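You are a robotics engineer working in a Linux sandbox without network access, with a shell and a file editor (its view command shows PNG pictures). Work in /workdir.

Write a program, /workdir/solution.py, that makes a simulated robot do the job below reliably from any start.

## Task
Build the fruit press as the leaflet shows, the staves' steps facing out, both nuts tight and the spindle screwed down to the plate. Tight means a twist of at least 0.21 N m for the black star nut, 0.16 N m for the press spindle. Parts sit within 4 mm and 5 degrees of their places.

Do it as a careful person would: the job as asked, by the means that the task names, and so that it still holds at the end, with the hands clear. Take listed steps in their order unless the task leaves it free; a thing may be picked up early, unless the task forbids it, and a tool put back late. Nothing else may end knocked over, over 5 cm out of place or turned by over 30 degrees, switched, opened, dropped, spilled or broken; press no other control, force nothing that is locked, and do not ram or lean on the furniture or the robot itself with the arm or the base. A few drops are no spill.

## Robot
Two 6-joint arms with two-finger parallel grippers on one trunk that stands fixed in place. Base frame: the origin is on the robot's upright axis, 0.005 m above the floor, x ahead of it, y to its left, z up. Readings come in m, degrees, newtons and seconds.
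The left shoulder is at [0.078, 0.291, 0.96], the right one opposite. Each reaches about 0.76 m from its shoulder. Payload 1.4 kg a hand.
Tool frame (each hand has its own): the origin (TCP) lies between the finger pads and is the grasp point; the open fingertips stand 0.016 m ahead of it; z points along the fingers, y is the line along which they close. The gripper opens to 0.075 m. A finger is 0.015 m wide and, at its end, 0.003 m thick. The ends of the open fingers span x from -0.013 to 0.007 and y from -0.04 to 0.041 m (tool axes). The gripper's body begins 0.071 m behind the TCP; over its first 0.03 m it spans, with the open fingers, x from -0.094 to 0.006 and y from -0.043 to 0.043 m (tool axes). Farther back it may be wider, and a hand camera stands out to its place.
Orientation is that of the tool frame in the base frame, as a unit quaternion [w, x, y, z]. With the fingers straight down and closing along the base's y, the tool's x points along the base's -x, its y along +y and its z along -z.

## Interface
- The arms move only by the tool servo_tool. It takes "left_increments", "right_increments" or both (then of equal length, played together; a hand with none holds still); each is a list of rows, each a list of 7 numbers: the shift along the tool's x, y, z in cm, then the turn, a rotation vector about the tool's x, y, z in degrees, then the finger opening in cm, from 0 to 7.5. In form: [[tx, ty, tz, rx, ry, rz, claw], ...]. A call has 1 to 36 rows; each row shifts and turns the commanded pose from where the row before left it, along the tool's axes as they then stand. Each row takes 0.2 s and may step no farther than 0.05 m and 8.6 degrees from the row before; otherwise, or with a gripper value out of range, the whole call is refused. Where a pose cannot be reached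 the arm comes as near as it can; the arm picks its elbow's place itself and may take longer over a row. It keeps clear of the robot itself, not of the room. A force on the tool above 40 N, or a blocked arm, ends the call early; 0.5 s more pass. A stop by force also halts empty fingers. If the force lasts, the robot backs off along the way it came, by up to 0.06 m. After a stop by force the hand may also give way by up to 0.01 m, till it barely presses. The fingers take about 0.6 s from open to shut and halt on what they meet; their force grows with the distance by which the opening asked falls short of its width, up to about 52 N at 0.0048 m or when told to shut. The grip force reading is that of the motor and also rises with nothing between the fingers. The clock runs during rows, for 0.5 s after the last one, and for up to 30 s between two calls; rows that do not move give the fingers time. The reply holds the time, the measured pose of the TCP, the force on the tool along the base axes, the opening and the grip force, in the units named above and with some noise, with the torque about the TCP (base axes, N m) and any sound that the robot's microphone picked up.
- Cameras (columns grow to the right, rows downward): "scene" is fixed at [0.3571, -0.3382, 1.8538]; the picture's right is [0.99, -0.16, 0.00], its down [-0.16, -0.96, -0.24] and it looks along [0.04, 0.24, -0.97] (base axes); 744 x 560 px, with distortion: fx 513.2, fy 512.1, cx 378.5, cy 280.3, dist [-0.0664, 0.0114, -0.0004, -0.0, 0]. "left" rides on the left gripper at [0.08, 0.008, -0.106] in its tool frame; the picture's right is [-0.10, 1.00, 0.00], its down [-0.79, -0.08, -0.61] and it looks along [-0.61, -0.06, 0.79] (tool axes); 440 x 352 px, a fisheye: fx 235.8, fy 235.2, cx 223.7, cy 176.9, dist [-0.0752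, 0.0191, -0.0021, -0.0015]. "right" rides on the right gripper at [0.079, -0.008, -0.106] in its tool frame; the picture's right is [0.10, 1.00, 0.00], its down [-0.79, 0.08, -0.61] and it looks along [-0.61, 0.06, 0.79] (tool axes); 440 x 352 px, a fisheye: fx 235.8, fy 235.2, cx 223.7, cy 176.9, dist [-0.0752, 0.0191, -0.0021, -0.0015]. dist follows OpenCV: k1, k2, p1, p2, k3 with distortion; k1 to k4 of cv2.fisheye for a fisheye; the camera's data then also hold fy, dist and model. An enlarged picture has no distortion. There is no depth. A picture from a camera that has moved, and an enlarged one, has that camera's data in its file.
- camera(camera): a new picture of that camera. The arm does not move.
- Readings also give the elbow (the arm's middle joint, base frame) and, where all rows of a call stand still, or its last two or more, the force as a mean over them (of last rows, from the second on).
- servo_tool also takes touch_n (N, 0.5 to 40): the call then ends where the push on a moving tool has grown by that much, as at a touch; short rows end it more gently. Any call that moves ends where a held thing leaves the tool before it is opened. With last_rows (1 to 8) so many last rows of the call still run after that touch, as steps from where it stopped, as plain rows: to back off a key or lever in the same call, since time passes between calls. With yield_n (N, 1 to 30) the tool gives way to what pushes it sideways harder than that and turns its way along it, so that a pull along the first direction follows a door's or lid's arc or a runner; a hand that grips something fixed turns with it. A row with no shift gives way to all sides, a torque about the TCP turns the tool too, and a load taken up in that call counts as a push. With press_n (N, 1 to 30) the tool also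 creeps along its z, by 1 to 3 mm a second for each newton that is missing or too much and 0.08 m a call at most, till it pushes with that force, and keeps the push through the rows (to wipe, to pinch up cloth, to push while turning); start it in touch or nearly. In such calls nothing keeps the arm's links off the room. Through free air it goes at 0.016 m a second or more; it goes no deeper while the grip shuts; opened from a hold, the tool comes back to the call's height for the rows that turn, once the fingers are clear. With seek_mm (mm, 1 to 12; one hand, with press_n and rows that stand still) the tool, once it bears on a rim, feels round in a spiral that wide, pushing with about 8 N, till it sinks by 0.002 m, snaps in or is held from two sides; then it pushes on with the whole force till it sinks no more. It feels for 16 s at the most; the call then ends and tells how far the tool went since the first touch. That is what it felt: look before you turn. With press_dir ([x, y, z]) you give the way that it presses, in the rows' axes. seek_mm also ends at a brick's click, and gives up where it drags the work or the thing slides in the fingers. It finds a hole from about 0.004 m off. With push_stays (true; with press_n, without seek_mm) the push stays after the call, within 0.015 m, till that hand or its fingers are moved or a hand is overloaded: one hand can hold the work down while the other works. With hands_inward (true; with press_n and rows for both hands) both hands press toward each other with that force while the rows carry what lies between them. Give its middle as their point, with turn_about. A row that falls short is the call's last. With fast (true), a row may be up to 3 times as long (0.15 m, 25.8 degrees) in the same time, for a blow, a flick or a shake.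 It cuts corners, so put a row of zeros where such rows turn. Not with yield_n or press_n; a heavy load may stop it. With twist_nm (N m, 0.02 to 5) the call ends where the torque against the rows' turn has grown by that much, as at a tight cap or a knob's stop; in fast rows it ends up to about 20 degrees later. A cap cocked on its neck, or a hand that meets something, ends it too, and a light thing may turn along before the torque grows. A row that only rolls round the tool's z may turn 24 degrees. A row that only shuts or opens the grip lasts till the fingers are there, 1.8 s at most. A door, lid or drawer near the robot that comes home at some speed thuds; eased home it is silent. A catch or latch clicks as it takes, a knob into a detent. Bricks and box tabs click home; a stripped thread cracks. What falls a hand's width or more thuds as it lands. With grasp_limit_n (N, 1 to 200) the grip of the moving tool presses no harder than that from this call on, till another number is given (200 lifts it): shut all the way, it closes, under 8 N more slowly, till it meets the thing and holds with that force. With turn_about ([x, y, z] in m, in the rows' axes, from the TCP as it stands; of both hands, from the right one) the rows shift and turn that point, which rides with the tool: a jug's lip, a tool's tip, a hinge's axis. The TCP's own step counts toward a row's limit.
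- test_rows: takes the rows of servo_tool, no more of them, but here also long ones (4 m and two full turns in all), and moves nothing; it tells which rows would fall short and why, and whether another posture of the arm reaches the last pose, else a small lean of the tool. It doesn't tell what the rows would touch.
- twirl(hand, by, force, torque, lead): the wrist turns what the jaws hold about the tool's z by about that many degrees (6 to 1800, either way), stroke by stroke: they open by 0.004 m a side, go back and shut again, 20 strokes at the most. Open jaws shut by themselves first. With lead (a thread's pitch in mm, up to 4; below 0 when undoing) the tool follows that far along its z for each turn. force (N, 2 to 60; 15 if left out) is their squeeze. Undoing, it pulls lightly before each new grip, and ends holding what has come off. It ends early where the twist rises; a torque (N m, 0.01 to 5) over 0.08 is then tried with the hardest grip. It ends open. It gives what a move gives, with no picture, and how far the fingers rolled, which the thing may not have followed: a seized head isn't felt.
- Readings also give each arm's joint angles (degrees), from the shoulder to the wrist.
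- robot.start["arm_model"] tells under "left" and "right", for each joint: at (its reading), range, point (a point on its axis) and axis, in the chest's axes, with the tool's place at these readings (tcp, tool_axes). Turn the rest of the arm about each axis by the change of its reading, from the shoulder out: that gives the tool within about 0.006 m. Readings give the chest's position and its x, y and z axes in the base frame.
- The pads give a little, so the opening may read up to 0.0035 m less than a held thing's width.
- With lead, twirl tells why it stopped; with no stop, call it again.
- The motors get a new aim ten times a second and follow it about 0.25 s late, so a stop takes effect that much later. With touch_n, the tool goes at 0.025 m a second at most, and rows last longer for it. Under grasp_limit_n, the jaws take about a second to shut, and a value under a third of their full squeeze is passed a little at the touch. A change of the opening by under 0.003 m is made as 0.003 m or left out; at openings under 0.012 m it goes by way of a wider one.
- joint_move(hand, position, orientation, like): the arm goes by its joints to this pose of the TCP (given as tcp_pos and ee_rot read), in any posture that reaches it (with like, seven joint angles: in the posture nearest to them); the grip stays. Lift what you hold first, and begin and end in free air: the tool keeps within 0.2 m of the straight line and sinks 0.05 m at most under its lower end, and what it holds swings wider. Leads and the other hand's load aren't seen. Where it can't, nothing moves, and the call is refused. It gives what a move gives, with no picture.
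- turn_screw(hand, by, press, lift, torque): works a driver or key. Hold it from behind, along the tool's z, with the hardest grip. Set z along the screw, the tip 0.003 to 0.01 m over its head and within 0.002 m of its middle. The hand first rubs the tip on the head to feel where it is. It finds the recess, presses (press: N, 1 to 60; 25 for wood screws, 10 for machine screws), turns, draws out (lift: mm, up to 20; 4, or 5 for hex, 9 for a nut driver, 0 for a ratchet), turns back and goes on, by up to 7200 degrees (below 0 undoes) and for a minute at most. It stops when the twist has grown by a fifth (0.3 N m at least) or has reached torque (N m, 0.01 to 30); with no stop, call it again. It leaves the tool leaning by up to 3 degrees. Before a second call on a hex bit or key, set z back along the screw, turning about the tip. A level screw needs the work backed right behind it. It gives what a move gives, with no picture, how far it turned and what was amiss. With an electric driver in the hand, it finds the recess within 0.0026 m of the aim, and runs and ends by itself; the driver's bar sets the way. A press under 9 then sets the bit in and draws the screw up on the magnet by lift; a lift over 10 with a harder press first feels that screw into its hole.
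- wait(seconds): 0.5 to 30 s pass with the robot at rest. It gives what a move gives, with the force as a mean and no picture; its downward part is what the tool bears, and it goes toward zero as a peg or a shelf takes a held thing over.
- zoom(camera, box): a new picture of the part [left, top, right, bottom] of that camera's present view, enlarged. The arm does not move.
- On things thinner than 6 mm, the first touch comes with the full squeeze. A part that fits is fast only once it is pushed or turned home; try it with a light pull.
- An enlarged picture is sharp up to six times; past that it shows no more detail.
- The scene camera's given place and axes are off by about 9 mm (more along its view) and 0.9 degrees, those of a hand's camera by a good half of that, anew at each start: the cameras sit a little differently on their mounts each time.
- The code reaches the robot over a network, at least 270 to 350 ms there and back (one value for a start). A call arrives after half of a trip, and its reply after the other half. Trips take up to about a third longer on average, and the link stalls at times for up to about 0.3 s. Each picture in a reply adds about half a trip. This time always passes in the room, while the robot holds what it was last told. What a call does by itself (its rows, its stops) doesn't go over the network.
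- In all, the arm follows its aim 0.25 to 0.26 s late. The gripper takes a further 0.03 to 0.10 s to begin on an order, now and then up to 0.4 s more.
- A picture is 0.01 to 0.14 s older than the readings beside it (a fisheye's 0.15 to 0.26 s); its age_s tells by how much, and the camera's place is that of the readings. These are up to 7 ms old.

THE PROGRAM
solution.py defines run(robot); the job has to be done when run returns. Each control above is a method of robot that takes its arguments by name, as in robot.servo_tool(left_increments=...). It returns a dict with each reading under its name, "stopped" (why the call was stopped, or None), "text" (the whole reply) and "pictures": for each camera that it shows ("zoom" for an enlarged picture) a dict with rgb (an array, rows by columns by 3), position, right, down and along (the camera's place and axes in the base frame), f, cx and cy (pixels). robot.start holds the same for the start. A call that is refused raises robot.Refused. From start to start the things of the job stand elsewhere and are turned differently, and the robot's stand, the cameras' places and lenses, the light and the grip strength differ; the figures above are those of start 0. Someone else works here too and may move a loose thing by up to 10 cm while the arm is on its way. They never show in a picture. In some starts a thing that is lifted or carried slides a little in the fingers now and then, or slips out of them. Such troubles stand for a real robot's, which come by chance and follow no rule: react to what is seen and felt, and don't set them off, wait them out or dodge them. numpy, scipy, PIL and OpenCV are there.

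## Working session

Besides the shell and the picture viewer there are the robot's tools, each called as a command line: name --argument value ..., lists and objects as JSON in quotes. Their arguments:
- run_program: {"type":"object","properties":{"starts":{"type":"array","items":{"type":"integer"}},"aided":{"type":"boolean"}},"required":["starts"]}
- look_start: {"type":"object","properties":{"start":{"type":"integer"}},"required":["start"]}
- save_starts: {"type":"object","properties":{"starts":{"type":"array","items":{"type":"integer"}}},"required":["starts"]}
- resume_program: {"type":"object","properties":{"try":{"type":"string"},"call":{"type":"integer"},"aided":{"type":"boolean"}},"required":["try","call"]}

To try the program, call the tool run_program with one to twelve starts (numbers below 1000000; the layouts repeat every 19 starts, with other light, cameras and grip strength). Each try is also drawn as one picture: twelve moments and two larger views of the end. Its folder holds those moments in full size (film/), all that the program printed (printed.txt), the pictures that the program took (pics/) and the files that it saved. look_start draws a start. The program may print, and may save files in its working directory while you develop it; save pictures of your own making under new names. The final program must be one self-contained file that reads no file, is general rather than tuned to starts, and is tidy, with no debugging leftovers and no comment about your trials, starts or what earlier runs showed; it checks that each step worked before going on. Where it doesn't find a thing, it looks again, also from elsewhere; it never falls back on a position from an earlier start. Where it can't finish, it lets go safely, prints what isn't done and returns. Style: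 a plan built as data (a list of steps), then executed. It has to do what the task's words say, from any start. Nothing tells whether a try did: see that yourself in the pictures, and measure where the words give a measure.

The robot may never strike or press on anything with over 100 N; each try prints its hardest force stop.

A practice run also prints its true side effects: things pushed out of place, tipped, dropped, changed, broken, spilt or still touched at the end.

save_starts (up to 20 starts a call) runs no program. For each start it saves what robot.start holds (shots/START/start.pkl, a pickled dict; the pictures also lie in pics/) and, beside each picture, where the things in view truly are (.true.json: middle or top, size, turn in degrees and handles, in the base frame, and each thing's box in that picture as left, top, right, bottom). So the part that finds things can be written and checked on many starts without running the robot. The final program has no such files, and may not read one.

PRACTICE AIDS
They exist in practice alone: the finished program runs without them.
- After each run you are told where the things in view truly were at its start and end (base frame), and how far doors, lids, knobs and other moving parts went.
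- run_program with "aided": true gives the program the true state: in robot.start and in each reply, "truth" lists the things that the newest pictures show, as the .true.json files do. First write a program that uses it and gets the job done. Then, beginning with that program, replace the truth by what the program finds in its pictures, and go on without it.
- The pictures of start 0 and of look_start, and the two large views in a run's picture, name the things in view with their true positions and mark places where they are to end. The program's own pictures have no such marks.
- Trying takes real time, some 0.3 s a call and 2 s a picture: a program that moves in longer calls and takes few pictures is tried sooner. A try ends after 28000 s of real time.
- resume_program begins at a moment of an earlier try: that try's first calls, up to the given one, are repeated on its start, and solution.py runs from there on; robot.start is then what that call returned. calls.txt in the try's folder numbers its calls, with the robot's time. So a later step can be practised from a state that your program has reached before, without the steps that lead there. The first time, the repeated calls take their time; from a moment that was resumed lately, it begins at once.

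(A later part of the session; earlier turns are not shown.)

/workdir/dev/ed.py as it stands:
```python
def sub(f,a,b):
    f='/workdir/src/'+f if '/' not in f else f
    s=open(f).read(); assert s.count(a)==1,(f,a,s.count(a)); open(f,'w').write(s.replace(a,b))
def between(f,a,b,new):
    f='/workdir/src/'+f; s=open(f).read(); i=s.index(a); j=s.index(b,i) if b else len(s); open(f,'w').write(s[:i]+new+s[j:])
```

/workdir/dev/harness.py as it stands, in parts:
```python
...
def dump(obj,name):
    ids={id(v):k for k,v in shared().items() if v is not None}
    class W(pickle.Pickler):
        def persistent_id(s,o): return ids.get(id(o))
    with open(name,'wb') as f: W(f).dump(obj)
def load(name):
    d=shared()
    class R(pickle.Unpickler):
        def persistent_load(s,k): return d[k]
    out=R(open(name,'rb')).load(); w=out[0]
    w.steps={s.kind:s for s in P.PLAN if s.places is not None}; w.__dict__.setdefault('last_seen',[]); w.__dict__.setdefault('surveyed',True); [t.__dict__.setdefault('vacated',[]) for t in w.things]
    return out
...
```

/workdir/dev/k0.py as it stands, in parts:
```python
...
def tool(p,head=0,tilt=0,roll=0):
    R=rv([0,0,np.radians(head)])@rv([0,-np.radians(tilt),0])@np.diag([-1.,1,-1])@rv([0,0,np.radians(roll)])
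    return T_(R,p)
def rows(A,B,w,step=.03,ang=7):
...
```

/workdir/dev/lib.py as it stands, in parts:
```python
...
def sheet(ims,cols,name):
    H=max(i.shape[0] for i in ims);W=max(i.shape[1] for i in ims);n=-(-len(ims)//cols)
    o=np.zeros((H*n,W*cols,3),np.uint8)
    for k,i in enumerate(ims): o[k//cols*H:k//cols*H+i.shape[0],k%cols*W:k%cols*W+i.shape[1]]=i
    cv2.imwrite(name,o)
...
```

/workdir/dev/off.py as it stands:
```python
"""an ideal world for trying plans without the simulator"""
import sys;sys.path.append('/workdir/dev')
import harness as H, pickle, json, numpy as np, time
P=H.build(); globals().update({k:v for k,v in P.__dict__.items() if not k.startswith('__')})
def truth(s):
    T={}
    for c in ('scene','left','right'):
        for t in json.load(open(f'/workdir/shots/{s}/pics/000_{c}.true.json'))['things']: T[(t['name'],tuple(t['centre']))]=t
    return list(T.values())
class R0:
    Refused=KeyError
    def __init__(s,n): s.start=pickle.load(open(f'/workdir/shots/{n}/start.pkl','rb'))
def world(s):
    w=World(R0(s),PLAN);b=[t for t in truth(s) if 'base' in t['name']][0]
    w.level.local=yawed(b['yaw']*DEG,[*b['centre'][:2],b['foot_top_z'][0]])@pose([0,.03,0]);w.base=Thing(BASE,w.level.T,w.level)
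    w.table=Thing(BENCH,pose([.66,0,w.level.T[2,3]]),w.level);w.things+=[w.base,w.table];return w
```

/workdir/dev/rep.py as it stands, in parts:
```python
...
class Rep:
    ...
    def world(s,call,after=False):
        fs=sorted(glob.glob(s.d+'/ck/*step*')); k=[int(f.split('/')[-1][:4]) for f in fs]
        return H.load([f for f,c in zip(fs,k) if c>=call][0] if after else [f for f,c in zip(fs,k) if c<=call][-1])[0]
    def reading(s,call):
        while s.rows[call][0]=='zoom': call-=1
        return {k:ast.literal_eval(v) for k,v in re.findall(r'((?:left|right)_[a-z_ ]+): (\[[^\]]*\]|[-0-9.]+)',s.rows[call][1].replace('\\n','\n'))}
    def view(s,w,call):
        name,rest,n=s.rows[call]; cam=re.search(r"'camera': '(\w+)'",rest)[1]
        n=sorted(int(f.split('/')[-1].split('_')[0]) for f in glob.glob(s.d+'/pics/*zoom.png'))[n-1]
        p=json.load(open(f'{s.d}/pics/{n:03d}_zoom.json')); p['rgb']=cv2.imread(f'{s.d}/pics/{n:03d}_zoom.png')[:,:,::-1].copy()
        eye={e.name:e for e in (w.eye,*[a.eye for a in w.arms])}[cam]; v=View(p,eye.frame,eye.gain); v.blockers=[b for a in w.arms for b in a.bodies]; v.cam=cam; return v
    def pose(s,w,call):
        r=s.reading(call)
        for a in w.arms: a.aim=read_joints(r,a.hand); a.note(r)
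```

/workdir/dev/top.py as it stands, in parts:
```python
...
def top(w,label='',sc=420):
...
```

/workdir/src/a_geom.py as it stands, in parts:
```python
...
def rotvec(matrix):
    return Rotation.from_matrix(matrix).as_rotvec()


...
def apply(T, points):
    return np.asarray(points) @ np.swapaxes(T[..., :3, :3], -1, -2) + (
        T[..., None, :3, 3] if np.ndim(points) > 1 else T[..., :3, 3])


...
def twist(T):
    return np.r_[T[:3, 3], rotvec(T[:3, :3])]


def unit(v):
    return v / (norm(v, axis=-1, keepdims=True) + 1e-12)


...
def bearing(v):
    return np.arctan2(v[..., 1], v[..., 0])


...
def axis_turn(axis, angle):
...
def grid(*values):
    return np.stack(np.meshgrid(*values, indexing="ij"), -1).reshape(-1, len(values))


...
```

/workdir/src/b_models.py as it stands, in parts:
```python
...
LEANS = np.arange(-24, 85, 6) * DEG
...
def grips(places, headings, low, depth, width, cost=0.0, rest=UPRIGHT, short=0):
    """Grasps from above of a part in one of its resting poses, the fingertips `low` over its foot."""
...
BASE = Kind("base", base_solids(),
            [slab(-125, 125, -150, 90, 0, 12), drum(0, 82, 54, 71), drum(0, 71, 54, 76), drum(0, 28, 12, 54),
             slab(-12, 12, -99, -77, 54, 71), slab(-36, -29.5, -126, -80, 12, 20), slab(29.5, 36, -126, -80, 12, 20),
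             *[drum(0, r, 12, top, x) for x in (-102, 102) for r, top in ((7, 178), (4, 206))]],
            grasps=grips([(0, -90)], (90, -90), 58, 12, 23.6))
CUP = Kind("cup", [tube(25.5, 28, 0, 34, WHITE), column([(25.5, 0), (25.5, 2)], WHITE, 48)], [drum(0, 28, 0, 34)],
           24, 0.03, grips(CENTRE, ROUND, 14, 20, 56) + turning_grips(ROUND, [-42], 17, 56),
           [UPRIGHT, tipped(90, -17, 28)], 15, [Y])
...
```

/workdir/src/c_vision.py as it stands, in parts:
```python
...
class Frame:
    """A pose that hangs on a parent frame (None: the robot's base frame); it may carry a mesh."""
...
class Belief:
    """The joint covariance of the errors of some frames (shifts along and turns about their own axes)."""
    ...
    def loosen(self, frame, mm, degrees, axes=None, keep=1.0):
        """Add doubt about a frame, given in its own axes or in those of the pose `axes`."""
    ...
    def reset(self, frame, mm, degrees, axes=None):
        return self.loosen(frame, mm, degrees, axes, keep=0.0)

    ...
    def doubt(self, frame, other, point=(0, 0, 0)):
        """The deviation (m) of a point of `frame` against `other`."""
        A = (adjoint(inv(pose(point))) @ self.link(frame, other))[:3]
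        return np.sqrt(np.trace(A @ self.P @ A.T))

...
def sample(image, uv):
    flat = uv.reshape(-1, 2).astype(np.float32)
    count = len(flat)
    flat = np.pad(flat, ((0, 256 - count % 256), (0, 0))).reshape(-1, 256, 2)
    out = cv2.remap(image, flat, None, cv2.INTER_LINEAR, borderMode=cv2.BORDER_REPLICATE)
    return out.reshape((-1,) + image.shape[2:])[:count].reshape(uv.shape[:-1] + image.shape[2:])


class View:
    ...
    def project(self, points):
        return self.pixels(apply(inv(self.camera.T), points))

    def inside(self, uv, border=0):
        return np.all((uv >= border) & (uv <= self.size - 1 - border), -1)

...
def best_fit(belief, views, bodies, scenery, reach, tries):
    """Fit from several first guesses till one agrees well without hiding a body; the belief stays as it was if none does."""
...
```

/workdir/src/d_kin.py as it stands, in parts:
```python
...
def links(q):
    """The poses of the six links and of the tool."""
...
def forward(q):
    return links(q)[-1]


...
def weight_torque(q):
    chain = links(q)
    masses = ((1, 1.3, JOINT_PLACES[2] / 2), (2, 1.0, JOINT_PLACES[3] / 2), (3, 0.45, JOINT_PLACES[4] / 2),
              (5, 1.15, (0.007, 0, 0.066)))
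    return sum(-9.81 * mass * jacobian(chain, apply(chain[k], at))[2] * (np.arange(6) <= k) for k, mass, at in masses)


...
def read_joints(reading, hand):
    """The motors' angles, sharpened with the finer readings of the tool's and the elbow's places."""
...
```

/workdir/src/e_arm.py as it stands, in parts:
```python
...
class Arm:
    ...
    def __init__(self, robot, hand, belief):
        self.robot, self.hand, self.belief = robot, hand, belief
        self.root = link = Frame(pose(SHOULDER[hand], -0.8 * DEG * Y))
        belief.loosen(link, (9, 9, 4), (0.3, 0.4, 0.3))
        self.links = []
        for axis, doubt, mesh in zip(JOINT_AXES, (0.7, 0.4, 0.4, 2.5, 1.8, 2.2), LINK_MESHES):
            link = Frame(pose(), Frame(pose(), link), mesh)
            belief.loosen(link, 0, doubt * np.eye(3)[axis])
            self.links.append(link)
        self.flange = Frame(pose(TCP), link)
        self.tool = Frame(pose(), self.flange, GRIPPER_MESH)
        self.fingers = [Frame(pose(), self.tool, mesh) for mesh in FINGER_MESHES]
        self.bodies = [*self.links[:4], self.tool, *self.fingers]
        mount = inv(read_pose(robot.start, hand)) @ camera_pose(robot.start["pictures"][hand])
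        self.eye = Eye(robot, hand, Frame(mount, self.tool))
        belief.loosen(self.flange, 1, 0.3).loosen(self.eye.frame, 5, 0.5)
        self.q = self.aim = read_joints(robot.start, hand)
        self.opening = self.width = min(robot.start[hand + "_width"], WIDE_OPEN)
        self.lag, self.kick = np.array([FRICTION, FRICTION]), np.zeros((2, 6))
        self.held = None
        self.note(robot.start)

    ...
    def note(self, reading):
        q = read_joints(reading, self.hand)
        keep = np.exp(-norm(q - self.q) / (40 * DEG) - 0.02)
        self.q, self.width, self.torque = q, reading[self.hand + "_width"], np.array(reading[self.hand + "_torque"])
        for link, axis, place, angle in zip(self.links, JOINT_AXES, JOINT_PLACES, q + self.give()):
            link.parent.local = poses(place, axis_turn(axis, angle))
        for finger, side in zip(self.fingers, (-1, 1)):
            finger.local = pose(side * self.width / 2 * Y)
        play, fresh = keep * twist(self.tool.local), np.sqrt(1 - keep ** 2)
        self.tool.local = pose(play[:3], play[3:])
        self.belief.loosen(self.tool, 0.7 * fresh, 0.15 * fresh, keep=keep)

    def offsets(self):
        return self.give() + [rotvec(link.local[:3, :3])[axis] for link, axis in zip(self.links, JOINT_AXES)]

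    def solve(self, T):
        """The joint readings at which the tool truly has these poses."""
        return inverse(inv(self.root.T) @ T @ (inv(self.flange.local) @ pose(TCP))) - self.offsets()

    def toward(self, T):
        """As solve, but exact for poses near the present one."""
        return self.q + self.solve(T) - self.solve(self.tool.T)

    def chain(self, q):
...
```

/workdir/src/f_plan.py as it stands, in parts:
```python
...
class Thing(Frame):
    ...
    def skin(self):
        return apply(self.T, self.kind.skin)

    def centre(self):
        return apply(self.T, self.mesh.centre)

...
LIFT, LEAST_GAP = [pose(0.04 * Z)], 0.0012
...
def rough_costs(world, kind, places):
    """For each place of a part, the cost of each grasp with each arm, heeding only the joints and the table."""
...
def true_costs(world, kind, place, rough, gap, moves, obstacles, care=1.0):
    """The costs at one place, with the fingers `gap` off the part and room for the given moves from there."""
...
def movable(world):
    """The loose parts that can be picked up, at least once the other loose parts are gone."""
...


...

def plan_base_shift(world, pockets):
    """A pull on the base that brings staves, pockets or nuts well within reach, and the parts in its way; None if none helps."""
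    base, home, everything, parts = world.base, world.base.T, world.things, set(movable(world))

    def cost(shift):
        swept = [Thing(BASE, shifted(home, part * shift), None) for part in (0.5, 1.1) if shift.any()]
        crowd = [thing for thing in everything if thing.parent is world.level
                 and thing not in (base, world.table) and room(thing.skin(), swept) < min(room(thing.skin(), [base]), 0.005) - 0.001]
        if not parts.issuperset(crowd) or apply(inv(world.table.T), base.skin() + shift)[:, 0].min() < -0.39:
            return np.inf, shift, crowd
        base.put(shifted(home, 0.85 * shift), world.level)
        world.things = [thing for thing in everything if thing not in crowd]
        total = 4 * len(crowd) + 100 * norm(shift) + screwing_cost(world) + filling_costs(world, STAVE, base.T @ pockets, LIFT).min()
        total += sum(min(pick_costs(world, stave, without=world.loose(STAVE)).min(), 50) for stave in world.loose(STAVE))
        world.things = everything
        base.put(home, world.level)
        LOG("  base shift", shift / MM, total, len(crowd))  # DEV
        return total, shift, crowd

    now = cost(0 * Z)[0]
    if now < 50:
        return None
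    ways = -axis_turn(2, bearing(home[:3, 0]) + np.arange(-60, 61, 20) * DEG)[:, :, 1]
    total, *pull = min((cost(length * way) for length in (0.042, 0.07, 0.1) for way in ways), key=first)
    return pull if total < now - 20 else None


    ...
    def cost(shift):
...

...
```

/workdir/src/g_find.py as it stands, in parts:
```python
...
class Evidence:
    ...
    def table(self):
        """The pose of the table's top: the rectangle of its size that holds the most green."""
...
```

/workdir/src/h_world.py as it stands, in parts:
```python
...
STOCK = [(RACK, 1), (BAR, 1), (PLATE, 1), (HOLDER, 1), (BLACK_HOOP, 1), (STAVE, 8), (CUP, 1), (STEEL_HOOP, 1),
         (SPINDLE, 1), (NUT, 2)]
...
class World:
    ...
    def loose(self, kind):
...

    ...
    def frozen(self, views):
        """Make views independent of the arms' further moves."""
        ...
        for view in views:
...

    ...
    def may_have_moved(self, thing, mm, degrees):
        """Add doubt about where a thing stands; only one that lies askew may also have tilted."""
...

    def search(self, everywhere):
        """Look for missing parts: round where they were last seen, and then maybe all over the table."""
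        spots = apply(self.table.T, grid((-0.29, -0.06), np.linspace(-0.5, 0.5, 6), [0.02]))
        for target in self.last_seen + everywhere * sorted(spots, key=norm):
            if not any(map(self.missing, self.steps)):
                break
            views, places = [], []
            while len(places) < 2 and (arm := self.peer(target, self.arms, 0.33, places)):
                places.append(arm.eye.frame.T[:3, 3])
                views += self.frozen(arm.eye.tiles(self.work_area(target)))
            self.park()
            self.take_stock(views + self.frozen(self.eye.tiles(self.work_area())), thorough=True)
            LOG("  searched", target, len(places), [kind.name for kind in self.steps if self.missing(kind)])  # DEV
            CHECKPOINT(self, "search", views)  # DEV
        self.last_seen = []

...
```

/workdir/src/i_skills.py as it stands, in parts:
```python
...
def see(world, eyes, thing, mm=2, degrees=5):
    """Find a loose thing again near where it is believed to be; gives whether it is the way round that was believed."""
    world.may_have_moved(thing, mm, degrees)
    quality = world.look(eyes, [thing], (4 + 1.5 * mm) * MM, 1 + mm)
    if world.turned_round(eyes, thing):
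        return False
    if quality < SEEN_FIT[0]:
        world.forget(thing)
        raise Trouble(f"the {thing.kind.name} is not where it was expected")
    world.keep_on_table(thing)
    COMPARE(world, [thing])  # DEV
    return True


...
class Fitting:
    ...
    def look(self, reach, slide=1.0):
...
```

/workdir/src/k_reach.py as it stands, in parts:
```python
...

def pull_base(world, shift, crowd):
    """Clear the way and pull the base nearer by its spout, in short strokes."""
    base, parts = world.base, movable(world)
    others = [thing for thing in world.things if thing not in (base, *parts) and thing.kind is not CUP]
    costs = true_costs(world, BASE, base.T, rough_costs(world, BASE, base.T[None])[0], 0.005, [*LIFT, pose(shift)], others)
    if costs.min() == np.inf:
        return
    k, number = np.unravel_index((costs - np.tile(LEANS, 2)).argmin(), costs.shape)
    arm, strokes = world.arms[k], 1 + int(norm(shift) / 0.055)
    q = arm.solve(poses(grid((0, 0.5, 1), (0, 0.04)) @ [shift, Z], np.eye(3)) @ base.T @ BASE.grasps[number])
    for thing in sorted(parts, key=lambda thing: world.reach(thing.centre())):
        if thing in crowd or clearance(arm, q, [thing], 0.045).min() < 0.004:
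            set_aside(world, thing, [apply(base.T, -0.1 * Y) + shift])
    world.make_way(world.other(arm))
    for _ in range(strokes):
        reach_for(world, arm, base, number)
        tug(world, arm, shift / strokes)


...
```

```bash
cd /workdir/dev; cat > coll.py <<'EOF'
from rep import *
from multiprocessing import Pool
P.LOG=lambda *a:None
def go(arg):
    run,upto=arg.split(':'); R=Rep(run); out=[]; seen={'left':[],'right':[]}; cks=sorted(int(f.split('/')[-1][:4]) for f in glob.glob(R.d+'/ck/*step*')); cur=None
    for c,(name,rest,n) in R.rows.items():
        if name!='zoom' or c<12 or c>int(upto): continue
        cam=re.search(r"'camera': '(\w+)'",rest)[1]
        if cam=='scene': continue
        q=read_joints(R.reading(c),cam)
        if any(norm(q-o)<12*DEG for o in seen[cam]): continue
        k=max([x for x in cks if x<=c],default=cks[0])
        if k!=cur: w=R.world(k); cur=k
        R.pose(w,c); a=w.arms[cam=='right']; v=R.view(w,c)
        if v.inside(v.project(w.base.skin())).mean()<.15: continue
        w.frozen([v]); b=Belief(); b.loosen(v.camera,8,1.5); T0=v.camera.T
        f=fit(b,[v],[w.base],w.things,.006,600)[w.base]
        if f.quality>.62 and f.count>150:
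            b.reset(v.camera,30,6); fit(b,[v],[w.base],w.things,.001,900)
            seen[cam].append(q); out.append((cam,c,q,inv(w.base.T)@v.camera.T,b.P,a.eye.frame.local,w.base.T))
    pickle.dump(out,open(f'sv/cal_{run}.pkl','wb')); return run,[len(v) for v in seen.values()]
for r in Pool(2).imap(go,sys.argv[1:]): print(r)
EOF
time python coll.py 045_start26:700 045_start49:150 043_start1017:900 045_start8:860
cat > bfit.py <<'EOF'
from rep import *
from scipy.optimize import least_squares
np.set_printoptions(precision=1)
for run in sys.argv[1:]:
  D=pickle.load(open(f'sv/cal_{run}.pkl','rb'))
  for hand in HANDS:
    d=[x for x in D if x[0]==hand]; print(run,hand,len(d),'elbow',min(x[2][2] for x in d)//DEG)
    Ws=[np.linalg.cholesky(inv(x[4]+np.diag(np.repeat([.4*MM,.1*DEG],3)**2))).T for x in d]
    gs=[-0.17*DEG*np.tanh(-weight_torque(x[2])/.3)+SAG*weight_torque(x[2]) for x in d]
    def res(p):
        root=pose(SHOULDER[hand],-.8*DEG*Y)@pose(p[:3]*MM,p[3:6]*DEG); r=[]
        for x,W,g in zip(d,Ws,gs):
            T=root@forward(x[2]+g+(p[6:12]+p[18:24]*np.sin(x[2])+p[24:30]*np.cos(x[2]))*DEG)@x[5]@pose(p[12:15]*MM,p[15:18]*DEG)
            r.append(W@twist(inv(d[0][6]@x[3])@T))
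        return np.concatenate(r)
    for name,sig in (('now',[9,9,4,.3,.4,.3,.7,.4,.4,2.5,1.8,2.2]+[3]*3+[.5]*3+[1e-4]*12),('wide',[9,9,4,.3,.4,.3]+[3]*6+[3]*3+[.5]*3+[1e-4]*12),('flange',[9,9,4,.3,.4,.3]+[3]*6+[10]*3+[3]*3+[1e-4]*12),('ecc',[9,9,4,.3,.4,.3]+[3]*6+[3]*3+[.5]*3+[1]*12)):
        sig=np.array(sig); s=least_squares(lambda u:np.r_[res(u*sig),u],np.zeros(30),loss='soft_l1',f_scale=2); p=s.x*sig
        print('  ',name,round(2*s.cost),p[:3],p[3:6],p[6:12],p[12:18] if name=='flange' else p[18:] if name=='ecc' else '')
EOF
python bfit.py 045_start26 043_start1017 045_start49 045_start8| sed 's/  */ /g'
```

```text
('045_start26', [16, 19])
('045_start49', [8, 8])
('043_start1017', [19, 20])
('045_start8', [15, 18])
045_start26 left 16 elbow 47.0
 now 35 [ 0.2 5. -3.2] [-0. 0.3 -0. ] [-0.2 0.1 -1.1 1. 1.8 -1.2] 
 wide 28 [-0.2 5.2 -4.1] [-0.1 0.2 -0. ] [-0.2 0.2 -1.4 1.2 1.8 -1.2] 
 flange 27 [-0.1 5.2 -4.1] [-0.1 0.2 -0. ] [-0.2 0.2 -1.4 1.2 1.8 -0.8] [-1.7 0.6 -1.2 -0.3 0.3 -0.3]
 ecc 24 [ 0.4 5. -3.4] [-0.1 0.2 -0. ] [-0.1 0.2 -0.9 1.3 1.9 -1.2] [ 0.2 -0. -0.1 -0.2 -0.2 0.1 -0.1 -0.1 0.1 -0.2 -0.2 0.1]
045_start26 right 19 elbow 49.0
 now 42 [ 7.5 5.1 -2.5] [-0.1 -0. -0. ] [-0.2 0.2 -0.3 3.6 0.8 -3.2] 
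 wide 39 [ 7.3 5. -2.6] [-0.1 -0.1 -0. ] [-0.3 0.3 -0.4 3.6 0.8 -3.3] 
 flange 38 [ 7.3 5. -2.6] [-0.1 -0. -0. ] [-0.3 0.3 -0.4 3.6 0.8 -2. ] [-3.3 -0.7 -0.4 -0.1 0.7 -1.1]
 ecc 31 [ 7.8 4.8 -2.3] [-0.1 -0.2 -0. ] [-0.2 0.2 0.1 3.7 0.7 -3.2] [-0.1 -0.1 -0.3 -0.2 -0.3 0. -0. 0.1 0.2 0.1 0.1 -0. ]
043_start1017 left 19 elbow 49.0
 now 29 [-10. -0.1 -0.1] [ 0.1 -0.2 -0. ] [-0.1 0.1 0.2 -2.1 0.4 -1.4] 
 wide 28 [-9.9 -0.1 0.1] [ 0.1 -0.2 -0. ] [-0.1 0.1 0.3 -2.1 0.4 -1.4] 
 flange 28 [-9.9 -0.2 0.1] [ 0.1 -0.2 -0. ] [-0.1 0.1 0.3 -2.1 0.4 -0.8] [-1. -0.1 -1.8 -0.2 0.3 -0.6]
 ecc 24 [-9. -0.3 -0. ] [ 0.1 -0.2 -0. ] [-0.7 -0.1 0.5 -2.1 0.5 -1.4] [-0.3 0.2 0. 0. -0. -0. 0.5 0. -0.1 -0.2 -0.1 -0. ]
043_start1017 right 20 elbow 49.0
 now 59 [ 8.5 -7.8 -4.2] [-0.5 -0.3 -0.1] [-0.5 0.6 -0.2 3.3 -2.7 2. ] 
 wide 54 [ 8.2 -7.8 -4.5] [-0.4 -0.4 -0. ] [-0.6 0.8 -0.2 3.3 -2.7 2. ] 
 flange 53 [ 8.2 -7.8 -4.5] [-0.4 -0.4 -0. ] [-0.6 0.7 -0.2 3.3 -2.7 1.2] [ 1.8 0.2 -1.5 -0.3 -0.6 0.7]
 ecc 49 [ 9.1 -7.2 -5.6] [-0.4 -0.5 -0. ] [-0.7 0.5 -0.1 3.4 -2.7 2. ] [ 0.1 -0.1 0.1 -0.2 -0. 0. 0.1 0.1 0.2 0. 0.1 -0. ]
045_start49 left 8 elbow 48.0
 now 15 [-9.9 -2.8 0.5] [-0.1 0.3 -0. ] [-0.1 0. -0.3 -3.7 -0.4 4.1] 
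 wide 12 [-10.2 -2.4 0.3] [-0.1 0.2 -0. ] [-0.2 0.2 -0.5 -3.6 -0.4 4.1] 
 flange 11 [-10.3 -2.9 0.4] [-0.1 0.2 -0. ] [-0.1 0.2 -0.5 -3.6 -0.4 2.5] [ 3.6 0.3 -1.9 -0.3 -1.2 1.2]
 ecc 10 [-8.6 -2.4 0.5] [-0.1 0.2 -0. ] [-0.3 -0.4 -0.1 -3.8 -0.5 4. ] [ 0.1 0.1 0.2 0.1 -0.1 0.1 0.1 0.1 0. -0. 0.2 0. ]
045_start49 right 8 elbow 54.0
 now 24 [-9.2 -5. 1.2] [-0. 0.1 0.1] [ 0.4 0.1 0. -3.2 0.9 6.3] 
 wide 21 [-9.2 -5.5 1.4] [0. 0. 0.] [ 0.5 0.2 0. -3.3 0.9 6.4] 
 flange 20 [-9.2 -5.6 1.3] [ 0. -0. 0.] [ 0.5 0.2 0. -3.3 1. 4.1] [ 5.5 1. 0.5 0.1 -1.5 1.9]
 ecc 14 [-7. -4.6 -0.5] [0. 0.1 0. ] [ 0.3 -0.3 0.3 -2.6 0.9 6.3] [ 0.3 -0.2 0.3 -0.9 0.2 0.1 0.1 -0.2 0.5 0. 0.1 0.1]
045_start8 left 15 elbow 48.0
 now 24 [-2.1 6.5 1.1] [ 0.2 -0.1 -0. ] [-0.1 0.2 -0.1 -0.7 0.2 0.5] 
 wide 23 [-2.3 6.6 0.9] [ 0.2 -0.2 -0. ] [-0.1 0.3 -0.1 -0.7 0.2 0.5] 
 flange 23 [-2.3 6.6 0.9] [ 0.2 -0.2 -0. ] [-0.1 0.3 -0.1 -0.7 0.2 0.3] [ 0.4 0.4 -1. -0.1 -0.1 0.2]
 ecc 21 [-2.3 7.1 1.3] [ 0.1 -0.2 -0. ] [-0.3 0.4 -0.1 -0.7 0.4 0.5] [-0. 0.1 0. 0.1 -0.1 -0. 0.1 -0.1 -0.1 0. -0.2 0. ]
045_start8 right 18 elbow 51.0
 now 39 [ 4.5 5.8 -1.7] [-0.1 -0.4 -0.1] [-0.4 0.4 0. 1.4 -1.2 -0.6] 
 wide 37 [ 4.4 5.8 -1.7] [-0.1 -0.5 -0. ] [-0.5 0.5 0. 1.4 -1.2 -0.6] 
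 flange 37 [ 4.4 5.8 -1.7] [-0.1 -0.4 -0. ] [-0.5 0.5 0. 1.4 -1.2 -0.4] [-0.7 -0.7 -0.7 -0.3 0.2 -0.1]
 ecc 30 [ 4.2 5.5 -1.4] [-0.1 -0.5 -0. ] [-0.5 0.3 0. 1.4 -1.2 -0.6] [-0.1 -0.1 -0. -0.2 -0.1 -0. 0. 0.4 0.1 -0. -0.1 -0. ]
real	0m18.659s
user	0m27.895s
sys	0m0.920s
```

```bash
cd /workdir/dev; cat > /tmp/t8.py <<'EOF'
import sys; sys.path.append('/workdir/dev')
from rep import *
P.LOG=lambda *a:None
np.set_printoptions(precision=1)
R=Rep(sys.argv[1]); last=None
for c,(name,rest,n) in R.rows.items():
    if name!='zoom' or not int(sys.argv[2])<c<int(sys.argv[3]) or "'camera': 'scene'" in rest: continue
    cam=re.search(r"'camera': '(\w+)'",rest)[1]; q=read_joints(R.reading(c),cam)
    if q[2]>58*DEG or (last is not None and norm(q-last)<8*DEG): continue
    w=R.world(max(c,105)); R.pose(w,c); a=w.arms[cam=='right']; v=R.view(w,c); w.frozen([v]); b=Belief(); b.loosen(v.camera,8,1); T0=v.camera.T
    ts=[t for t in w.things if t.kind in (*w.steps,BASE,RACK) and v.inside(v.project(t.skin())).mean()>.2]
    if not ts: continue
    f=fit(b,[v],ts,w.things,.015,400); good=[t.kind.name for t in ts if f[t].quality>.6 and f[t].count>60]
    if good: last=q; print(c,cam,q/DEG,'shift',(v.camera.T-T0)[:3,3]/MM,rotvec(v.camera.T[:3,:3]@T0[:3,:3].T)/DEG,len(good),good[0])
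EOF
python /tmp/t8.py 045_start26 30 960 | sed 's/  */ /g'
```

```text
31 left [-63.2 37.8 51.3 66.4 -39.5 -54.5] shift [ 0.1 -1.1 -0.7] [ 0.1 -0.1 0.2] 6 base
69 right [18.1 36.7 52.5 70.4 1.1 98.7] shift [-0.1 0.5 -0.2] [-0. -0. 0.] 7 base
184 right [20.8 46.6 49.7 66.4 19.4 60.8] shift [-1.8 0. -0.8] [-0. -0.1 -0. ] 1 base
203 right [20.8 46.1 56. 60.9 19.6 61. ] shift [-1.2 0.6 -0.8] [-0.2 -0.2 -0. ] 1 base
232 right [49.6 56.2 57.4 14. 4.2 8.3] shift [-2.7 0.1 0.9] [-0.1 0.1 0.1] 3 rack
315 right [21.5 47.9 55.2 32.5 8.4 14.8] shift [-1.8 -1.1 2.8] [ 0.4 0.5 -0.1] 2 base
378 left [-32.3 56. 49.5 20.7 3.7 4.9] shift [-0.6 -0.5 -0.7] [-0.1 -0. -0.1] 2 base
390 left [-31.9 55.6 54.9 14.5 4.6 5.2] shift [-0.8 -0.7 -1.3] [-0.2 -0.1 -0.1] 1 base
416 left [ 0.8 68. 40.7 19.5 14.9 14. ] shift [-4.6 3.6 1.5] [-0.2 0. 0.3] 3 black hoop
431 left [-42.7 55.2 47.7 34.3 -39.1 -33.9] shift [-0.3 -0.4 1.3] [ 0.3 0.3 -0.2] 6 base
471 left [-42.4 55.3 54.8 25.2 -40.4 -32.7] shift [-0.8 0. 2.7] [ 0.5 0.3 -0.4] 2 black hoop
504 left [-23.8 68.4 45.5 29.3 -8.2 13.2] shift [-1.3 -0.5 2.2] [-0.1 0.5 0.4] 2 black hoop
629 right [62. 82.4 41. -9.9 74.8 31.5] shift [-0.5 -0.9 0.9] [-0.1 0.1 0.2] 1 rack
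644 right [ 7.1 64.1 41.1 16.7 -38.8 -19.1] shift [-9.2 -0.8 -1.3] [ 0. 0.6 -0. ] 2 black hoop
664 right [ 4.9 56.4 54. 12.3 -40.5 -19.8] shift [ 22.2 20.5 -16.2] [0.3 0.1 1.5] 1 black hoop
816 right [ 12.6 81. 28.2 -3.5 -29.8 -6.8] shift [-13.8 4. -2.6] [0.1 0.5 0.4] 3 black hoop
828 right [ 24. 37.1 56.8 47.4 3.9 -40.6] shift [-4.6 1.5 4.4] [-0.3 -0. -0.3] 1 black hoop
857 right [ 12.7 82.4 24.4 -1. -29.4 -6.7] shift [-14.7 3.2 -3.3] [0.1 0.5 0.4] 3 black hoop
867 right [ 23.8 36.3 56.8 46.6 4. -40.8] shift [-0.4 -1.3 0.1] [ 0.3 0.1 -0.1] 8 base
896 right [ 12.6 81.7 27.2 -1.8 -29.4 -6.5] shift [-14.5 2.8 -3.2] [0.2 0.5 0.4] 3 black hoop
906 right [ 23.9 36. 57.7 46.1 4.3 -40.6] shift [-0.5 -1.3 0.1] [ 0.3 0.1 -0.2] 8 base
935 right [ 12.7 79.9 28.5 -3.1 -29.1 -6.6] shift [-13.3 3.6 -2.7] [0. 0.4 0.4] 3 black hoop
942 right [ 12.8 90.8 20.5 -2. -25.1 -4.9] shift [-15.4 0.6 -5.3] [0.3 0.2 1.2] 1 stave
```

```bash
cd /workdir/dev; sed -i 's/q\[2\]>58\*DEG/q[2]>43*DEG/; s/if good: last=q; print(c,cam,q\/DEG,/if len(good)>1: last=q; print(sys.argv[1][9:],c,cam,(q\/DEG).round().astype(int),/' /tmp/t8.py; for r in 044_start26 044_start2002 044_start1014 045_start8 045_start49 043_start1017 044_start44; do python /tmp/t8.py $r 105 900 | sed 's/  */ /g' | head -6; done
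```

```text
26 390 left [ 1 69 38 21 15 14] shift [-4.7 3.5 0.1] [-0.3 -0.3 -0. ] 3 black hoop
26 829 right [ 13 53 43 48 -19 -75] shift [-4.2 -0.7 0.9] [-0.1 0.2 0.2] 3 base
49 686 left [-33 76 23 16 19 3] shift [ 7.3 2.4 -5.1] [0.1 0.5 0.6] 2 stave
49 753 left [-34 71 30 10 19 3] shift [ 5.8 3.1 -7.3] [-2. -1. -0.3] 2 stave
49 766 left [-34 70 38 3 17 2] shift [ 1.5 1.6 -0.9] [0. 0.4 0.1] 2 stave
```

```bash
cd /workdir/dev; cp -r ../src ../versions/src_v2b; cat > /tmp/e2.py <<'EOF'
import sys; sys.path.append('/workdir/dev')
from ed import *
sub('e_arm.py','''        self.root = link = Frame(pose(SHOULDER[hand], -0.8 * DEG * Y))
        belief.loosen(link, (9, 9, 4), (0.3, 0.4, 0.3))
''','''        self.root = Frame(pose(SHOULDER[hand], -0.8 * DEG * Y))
        self.shortfall = link = Frame(pose(), self.root)  # an error that grows as the arm stretches
        belief.loosen(self.root, (9, 9, 4), (0.3, 0.4, 0.3)).loosen(link, (7, 3, 2), 0)
        self.stretch = 1.0
''')
sub('e_arm.py','''        self.belief.loosen(self.tool, 0.7 * fresh, 0.15 * fresh, keep=keep)
''','''        self.belief.loosen(self.tool, 0.7 * fresh, 0.15 * fresh, keep=keep)
        growth = np.interp(q[2] / DEG, (28, 41, 52, 70), (1, 0.55, 0.2, 0.05)) / self.stretch
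        self.stretch *= growth
        self.shortfall.local = pose(growth * self.shortfall.local[:3, 3])
        self.belief.loosen(self.shortfall, self.stretch * fresh, 0, keep=growth)
''')
sub('i_skills.py','''    quality = world.look(eyes, [thing], (4 + 1.5 * mm) * MM, 1 + mm)
''','''    quality = world.look(eyes, [thing], max((4 + 1.5 * mm) * MM, 1.5 * world.belief.doubt(eyes[0].frame, world.level)), 1 + mm)
''')
sub('/workdir/dev/harness.py','''    return out
def checkpoint''','''    for a in w.arms:
        if not hasattr(a,'shortfall'): a.shortfall=P.Frame(P.pose(),a.root); a.links[0].parent.parent=a.shortfall; a.stretch=1.; w.belief.loosen(a.shortfall,(7,3,2),0)
    return out
def checkpoint''')
EOF
python /tmp/e2.py; sed -n 1,21p ../src/c_vision.py
cat > /tmp/t9.py <<'EOF'
import sys; sys.path.append('/workdir/dev')
from rep import *
P.LOG=lambda *a:None
R=Rep('045_start26')
for c in (647,817,858,1502):
    w=R.world(c); R.pose(w,c); vs=[R.view(w,k) for k in (c-1,c)]; a=w.arms[1]
    t=min(w.loose(STAVE),key=lambda t:norm(vs[1].project(t.centre())-vs[1].size/2)); c0=t.centre(); w.may_have_moved(t,2,5)
    r=max(.007,1.5*w.belief.doubt(a.eye.frame,w.level)); print(c,r,round(best_fit(w.belief,vs,[t],w.things,r,3),2),(t.centre()-c0)/MM,a.shortfall.local[:3,3]/MM,a.stretch)
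EOF
python /tmp/t9.py
```

```text
# ---------------------------------------------------------------- pictures and edge fitting

class Frame:
    """A pose that hangs on a parent frame (None: the robot's base frame); it may carry a mesh."""

    def __init__(self, local, parent=None, mesh=None):
        self.local, self.parent, self.mesh = local, parent, mesh

    @property
    def T(self):
        return self.local if self.parent is None else self.parent.T @ self.local

    def put(self, T, parent=None):
        self.parent, self.local = parent, T if parent is None else inv(parent.T) @ T

    def chain(self):
        return [self] + (self.parent.chain() if self.parent else [])


647 0.007019745176213264 0.71 [-0.54 -0.3   0.05] [-9.6  -0.35 -1.96] 0.5468648909661916
817 0.012217782305073886 0.79 [ 0.13 -0.    0.03] [-14.9    3.84  -3.23] 0.9924766879665856
858 0.012307519800384407 0.8 [-0.03  0.45  0.02] [-15.96   3.61  -3.75] 1.0
1502 0.0071933601303627295 0.65 [-0.02  0.21  1.01] [-8.86  0.68 -0.73] 0.567779230391871
```

```bash
cd /workdir/dev; cat > /tmp/e3.py <<'EOF'
import sys; sys.path.append('/workdir/dev')
from ed import *
sub('e_arm.py','''        return self.q + self.solve(T) - self.solve(self.tool.T)
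''','''        back = inv(self.shortfall.local)
        return self.q + self.solve(back @ T) - self.solve(back @ self.tool.T)
''')
EOF
python /tmp/e3.py; cd ..; ./tr 044 150 12 | sed -n '/== 27/,/== 37/p'; cd dev; cat > /tmp/t9.py <<'EOF'
import sys; sys.path.append('/workdir/dev')
from rep import *
for f in sorted(glob.glob('/workdir/runs/044_start27/ck/*step*'))[7:]:
    w=H.load(f)[0]; print(f.split('/')[-1][:4],[(t.kind.name,(t.T[:3,3]/MM).round().tolist(),round(bearing(t.T[:3,0])/DEG)) for k in (RACK,PLATE,STAVE) for t in w.loose(k)])
EOF
python /tmp/t9.py
```

```text
== 27 real 3050 cpu 517 MB 328
   2x[126 223] searched [ 0.04 -0.33 0.75] 0 []
[727 1420] TROUBLE stave 8 the stave is not where it was expected insert_stave:328, insert:318, fetch:182, take:166, free_part:111, draw_near:95, rake
   1x[766 1500] searched [0.7 0.1 0.77] 2 []
[772 1500] suspect rack 0.119 575.95 [-0.48 2.11 0. ]
[794 1584] TROUBLE stave 8 the stave is not where it was expected insert_stave:328, insert:318, fetch:182, take:166, free_part:111, draw_near:95, drag
   1x[819 1641] searched [0.57 0.12 0.77] 2 []
[859 1748] TROUBLE stave 8 the stave is not where it was expected insert_stave:328, insert:318, fetch:182, take:166, free_part:111, draw_near:95, rake
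   1x[895 1820] searched [0.6 0.05 0.77] 2 []
[1168 2277] The press is built.
== 37 real 2861 cpu 554 MB 356
0544 [('rack', [655.0, 148.0, 734.0], 42), ('plate', [323.0, -236.0, 734.0], -1), ('stave', [808.0, -25.0, 734.0], -82), ('stave', [681.0, -75.0, 734.0], 81)]
0689 [('rack', [654.0, 148.0, 734.0], 42), ('plate', [323.0, -236.0, 734.0], -1), ('stave', [808.0, -25.0, 734.0], -82)]
0776 [('plate', [315.0, -208.0, 734.0], -15), ('stave', [728.0, 78.0, 742.0], 180)]
0825 [('rack', [556.0, 168.0, 734.0], 53), ('plate', [315.0, -208.0, 734.0], -15), ('stave', [727.0, 77.0, 743.0], 179)]
0901 [('rack', [556.0, 168.0, 734.0], 53), ('plate', [318.0, -165.0, 734.0], -60), ('stave', [595.0, 31.0, 744.0], 175)]
1017 [('rack', [556.0, 168.0, 734.0], 53), ('plate', [318.0, -165.0, 734.0], -60)]
1148 [('rack', [557.0, 168.0, 734.0], 53), ('plate', [314.0, -206.0, 734.0], -45)]
```

```bash
cd /workdir/dev; cat > /tmp/e3.py <<'EOF'
import sys; sys.path.append('/workdir/dev')
from ed import *
sub('h_world.py','''        """Look for missing parts: round where they were last seen, and then maybe all over the table."""
        spots = apply(self.table.T, grid((-0.29, -0.06), np.linspace(-0.5, 0.5, 6), [0.02]))
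        for target in self.last_seen + everywhere * sorted(spots, key=norm):
            if not any(map(self.missing, self.steps)):
''','''        """Look for missing things round where they were last seen, and then maybe for missing parts all over the table."""
        spots = apply(self.table.T, grid((-0.29, -0.06), np.linspace(-0.5, 0.5, 6), [0.02]))
        for k, target in enumerate(self.last_seen + everywhere * sorted(spots, key=norm)):
            if not any(map(self.missing, dict(STOCK) if k < len(self.last_seen) else self.steps)):
''')
EOF
python /tmp/e3.py; cd ..; ./tr 044 150 14 | sed -n '/== 2003/,/== 2022/p;/== 44/,$p'; cat dev/stands.py | head -30; cat dev/top.py
```

```text
== 2003 real 3006 cpu 666 MB 356
[156 262] TROUBLE the cup under the spout the cup is not where it should be slide_in:343, leave:288, look:217]
[461 881] TROUBLE stave 6 stopped in row 6 (right hand): the held thing left the tool insert_stave:328, insert:318, fetch:182, take:169, pick_up:79, l
   1x[481 914] searched [0.4 0.24 0.79] 2 []
[629 1224] TROUBLE stave 8 stopped in row 12 (left hand): the held thing left the tool insert_stave:328, insert:318, fetch:182, take:166, free_part:11
[658 1302] TROUBLE stave 8 the stave is not where it was expected insert_stave:328, insert:318, fetch:182, take:166, free_part:111, draw_near:95, drag
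   1x[677 1337] searched [0.63 0.48 0.79] 2 []
[701 1410] TROUBLE stave 8 the stave is not where it was expected insert_stave:328, insert:318, fetch:182, take:166, free_part:111, draw_near:95, drag
   1x[720 1447] searched [0.67 0.45 0.79] 2 []
[751 1555] TROUBLE stave 8 the stave is not where it was expected insert_stave:328, insert:318, fetch:182, take:166, free_part:111, draw_near:95, drag
   1x[770 1591] searched [0.72 0.43 0.79] 2 []
[840 1764] TROUBLE stave 8 no hand can bring the stave to its place insert_stave:328, insert:318, fetch:182, take:166, free_part:119]
   1x[859 1810] searched [0.61 0.4 0.79] 2 []
[865 1810] TROUBLE stave 8 no hand can bring the stave to its place insert_stave:328, insert:318, fetch:182, take:166, free_part:119]
   1x[882 1875] searched [0.61 0.41 0.79] 2 []
== 2022 real 2930 cpu 458 MB 372
== 44 real 4716 cpu 1277 MB 294
[563 978] TROUBLE stave 7 stopped in row 6 (right hand): the held thing left the tool insert_stave:328, insert:318, fetch:182, take:166, free_part:111
   1x[583 1010] searched [ 0.6 -0.54 0.79] 2 []
[644 1148] TROUBLE stave 7 the stave is not where it was expected insert_stave:328, insert:318, fetch:182, take:166, free_part:111, draw_near:95, rake
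   1x[679 1215] searched [ 0.75 -0.08 0.79] 2 []
[715 1314] TROUBLE stave 7 the plate is not where it was expected insert_stave:328, insert:318, fetch:182, take:166, free_part:111, draw_near:95, rake
   1x[738 1360] searched [0.5 0.09 0.79] 2 []
[847 1595] TROUBLE stave 7 the stave is not where it was expected insert_stave:328, insert:318, fetch:182, take:166, free_part:111, draw_near:95, rake
   1x[882 1658] searched [ 0.62 -0.11 0.79] 2 []
[909 1738] TROUBLE stave 7 the stave is not where it was expected insert_stave:328, insert:318, fetch:182, take:166, free_part:111, draw_near:95, drag
   1x[929 1778] searched [ 0.67 -0.14 0.79] 2 []
[992 1918] TROUBLE stave 7 stopped in row 10 (right hand): the held thing left the tool insert_stave:328, insert:318, fetch:182, take:169, pick_up:79,
   1x[1016 1974] searched [ 0.63 -0.08 0.79] 2 []
[1078 2093] TROUBLE stave 7 stopped in row 9 (right hand): the held thing left the tool insert_stave:328, insert:318, fetch:182, take:175, put_down:11
   1x[1102 2148] searched [ 0.57 -0.21 0.79] 2 []
import json,sys,os,numpy as np
for l in map(int,sys.argv[1:]):
    for n in range(l,2000,19):
        if not os.path.exists(f'/workdir/shots/{n}'): continue
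        T={}
        for c in ('scene','left','right'):
            for t in json.load(open(f'/workdir/shots/{n}/pics/000_{c}.true.json'))['things']: T[(t['name'],tuple(t['centre']))]=t
        b=[t for t in T.values() if 'press base' in t['name']][0]
        far=sorted([(round(float(min(np.hypot(t['centre'][0]-.06,t['centre'][1]-y) for y in (-.3,.3))),2),t['name'].split()[1][:5]) for t in T.values() if any(k in t['name'] for k in ('oak','hoop','nut','cross','juice','press spindle'))])[::-1][:4]
        print(l,n,b['centre'][:2],b['yaw'],*[f'{k}{d}' for d,k in far])
from off import *
import cv2
COL={UNKNOWN:(200,200,200),TABLE:(190,220,190),WOOD:(60,130,190),RED:(40,40,200),BLACK:(0,0,0),STEEL:(160,130,130),WHITE:(255,255,255),BRASS:(0,200,220),GREY:(110,100,100)}
def top(w,label='',sc=420):
    im=np.full((int(1.3*sc),int(1.0*sc),3),235,np.uint8); px=lambda p:np.round(np.c_[p[:,0]*sc,(0.6-p[:,1])*sc]*16).astype(np.int32)
    tri=[]
    for t in w.things:
        p=apply(t.T,t.mesh.points)
        tri+=[(p[f,2].mean()-(t.kind is TRUNK)*.17*1-(t.kind is BENCH),p[f],m) for f,m in zip(t.mesh.faces,t.mesh.material)]
    for z,p,m in sorted(tri,key=lambda a:a[0]): cv2.fillConvexPoly(im,px(p),COL[m],cv2.LINE_AA,4)
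    for a in w.arms:
        for r in (.01,.66,.75): cv2.circle(im,tuple(int(v) for v in px(a.root.T[None,:3,3])[0]),int(r*sc*16),(255,120,0),1,cv2.LINE_AA,4)
    cv2.putText(im,str(label),(5,20),0,.7,(0,0,255),2); return im
if __name__=='__main__':
    H.sheet([top(H.load(f'/workdir/dev/sv/w{s}.pkl')[0],s) for s in sys.argv[1:]],4,'/workdir/v/a.png')
```

```bash
cd /workdir/dev; cat > /tmp/t9.py <<'EOF'
import sys; sys.path.append('/workdir/dev')
from rep import *
from top import top
H.sheet([top(Rep(f'044_start{s}').world(230),s,330) for s in (2003,37,44,140)],4,'/workdir/v/a.png')
EOF
python /tmp/t9.py; grep "base shift" ../runs/044_start2003/log.txt | head -22 | sed 's/  */ /g' | cut -d' ' -f5- | tr '\n' ';'
```

```text
[0. 0. 0.] 110.679 0;[-38.29 -17.27 -0. ] 105.688 0;[-30.07 -29.32 -0. ] 109.957 1;[-18.23 -37.84 -0. ] 111.887 1;[ -4.19 -41.79 -0. ] 118.27 1;[ 10.36 -40.7 -0. ] 118.607 1;[ 23.65 -34.71 -0. ] 119.076 1;[-63.81 -28.78 -0. ] 119.739 3;[-50.12 -48.87 -0. ] 116.416 2;[-30.39 -63.06 -0. ] 120.57 2;[ -6.98 -69.65 -0. ] 125.106 2;[ 17.26 -67.84 -0. ] 125.499 2;[-91.16 -41.11 -0. ] 79.779 4;[-71.6 -69.81 -0. ] 123.133 3;[-43.41 -90.09 -0. ] 120.611 2;[ -9.98 -99.5 -0. ] 128.067 2;[ 24.66 -96.91 -0. ] 133.378 2;[0. 0. 0.] 110.719 0;[-38.31 -17.21 -0. ] 105.755 0;[-30.12 -29.27 -0. ] 110.054 1;[-18.29 -37.81 -0. ] 112.259 1;[ -4.26 -41.78 -0. ] 118.277 1;
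```

View /workdir/v/a.png

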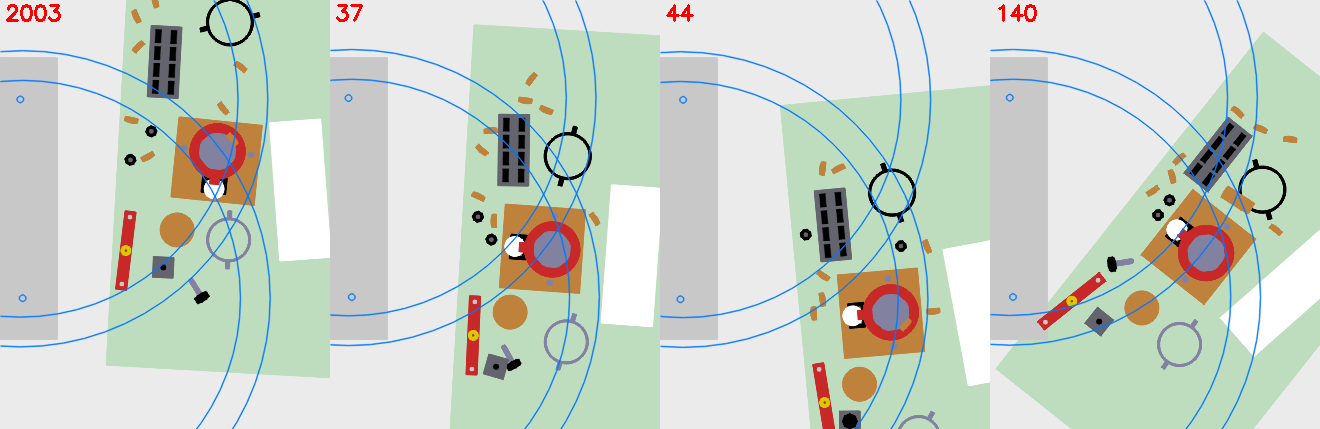

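```bash
cd /workdir/dev; ls ../shots | wc -l; python stands.py $(seq 0 18) | tr -d '[],' | awk '{r1=sqrt(($3-.06)^2+($4-.3)^2); r2=sqrt(($3-.06)^2+($4+.3)^2); r=r1<r2?r1:r2; d=$5+90; if(d>180)d-=360; if(d<0)d=-d; if(d>50 && r>.5) print $1,$2,$3,$4,$5,r}'
```

```text
96
```

```bash
cd /workdir/dev; cat > /tmp/e4.py <<'EOF'
import sys; sys.path.append('/workdir/dev')
from ed import *
sub('b_models.py','''            grasps=grips([(0, -90)], (90, -90), 58, 12, 23.6))
''','''            grasps=grips([(0, -90)], (90, -90), 58, 12, 23.6) + grips([(-102, 0)], range(-60, 61, 15), 80, 14, 14, 2)
            + grips([(102, 0)], range(120, 241, 15), 80, 14, 14, 2))
''')
sub('f_plan.py','''def plan_base_shift(world, pockets):
''','''def pulling_costs(world, shift, parts):
    """The cost of pulling the base with each arm and grasp, by the spout or a post that leads, once some parts are gone."""
    base, leans = world.base, np.resize(LEANS, len(BASE.grasps))
    others = [thing for thing in world.things if thing not in (base, *parts) and thing.kind is not CUP]
    leading = unit(BASE.grasps[:, :2, 3] + (0, 0.02)) @ unit(shift @ base.T[:3, :2]) > np.where(BASE.costs, 0.9, 0.4)
    rough = np.where(leading, rough_costs(world, BASE, base.T[None])[0], np.inf)
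    return true_costs(world, BASE, base.T, rough, 0.005, [*LIFT, pose(shift)], others) - leans


def plan_base_shift(world, pockets):
''')
sub('f_plan.py','''    ways = -axis_turn(2, bearing(home[:3, 0]) + np.arange(-60, 61, 20) * DEG)[:, :, 1]
    total, *pull = min((cost(length * way) for length in (0.042, 0.07, 0.1) for way in ways), key=first)
''','''    ways = -axis_turn(2, bearing(home[:3, 0]) + np.arange(-120, 121, 20) * DEG)[:, :, 1]
    shifts = [length * way for length in (0.042, 0.07, 0.1, 0.135) for way in ways]
    total, *pull = min([(now,)] + [cost(shift) for shift in shifts if pulling_costs(world, shift, parts).min() < np.inf], key=first)
''')
between('k_reach.py','def pull_base','    arm, strokes','''def pull_base(world, shift, crowd):
    """Clear the way and pull the base nearer, in short strokes."""
    base, parts = world.base, movable(world)
    k, number = divmod(pulling_costs(world, shift, parts).argmin(), len(BASE.grasps))
''')
sub('k_reach.py','[apply(base.T, -0.1 * Y) + shift]','[(base.T @ BASE.grasps[number])[:3, 3] + shift]')
EOF
python /tmp/e4.py; cat > /tmp/t9.py <<'EOF'
import sys; sys.path.append('/workdir/dev')
from rep import *
from multiprocessing import Pool
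def one(r):
    out=[]; P.LOG=lambda *a: out.append((round(a[2]),a[1][:2].round().tolist(),a[3])) if 'base shift' in a[0] else None
    w=Rep(r).world(160); t0=time.time(); p=plan_base_shift(w,POCKETS)
    if p: c=pulling_costs(w,p[0],movable(w)); k,n=divmod(c.argmin(),len(BASE.grasps))
    return r,round(time.time()-t0),len(out),out[0][0],sorted(out)[:4],p and (int(k),int(n)//19,round(LEANS[n%19]/DEG),[t.kind.name for t in p[1]])
for o in Pool(2).imap(one,['044_start2003','044_start37','044_start44','045_start1018','045_start26','045_start8']): print(*o)
EOF
python /tmp/t9.py
```

```text
044_start2003 19 11 109 [(52, [-130.0, 37.0], 6), (55, [-135.0, -10.0], 5), (76, [-100.0, -7.0], 3), (105, [-40.0, 11.0], 0)] (1, 8, 78, ['stave', 'stave', 'stave', 'cup', 'nut', 'nut'])
044_start37 59 37 111 [(70, [-10.0, -41.0], 1), (73, [-39.0, -58.0], 3), (74, [-100.0, 7.0], 3), (74, [-33.0, -131.0], 2)] (1, 11, 78, ['plate'])
044_start44 35 25 123 [(118, [-68.0, 18.0], 2), (119, [-34.0, 24.0], 1), (120, [-30.0, -30.0], 0), (123, [-70.0, -6.0], 3)] None
045_start1018 41 29 209 [(79, [-134.0, 14.0], 3), (80, [-99.0, 10.0], 3), (81, [-28.0, -96.0], 1), (82, [-131.0, -33.0], 3)] (1, 0, 42, ['stave', 'nut', 'nut'])
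045_start26 52 29 110 [(110, [0.0, 0.0], 0), (114, [-20.0, -37.0], 0), (116, [-40.0, 13.0], 2), (117, [-6.0, -42.0], 0)] None
045_start8 55 32 54 [(54, [0.0, 0.0], 0), (57, [-39.0, 15.0], 0), (59, [-32.0, 27.0], 0), (59, [-22.0, -36.0], 1)] None
```

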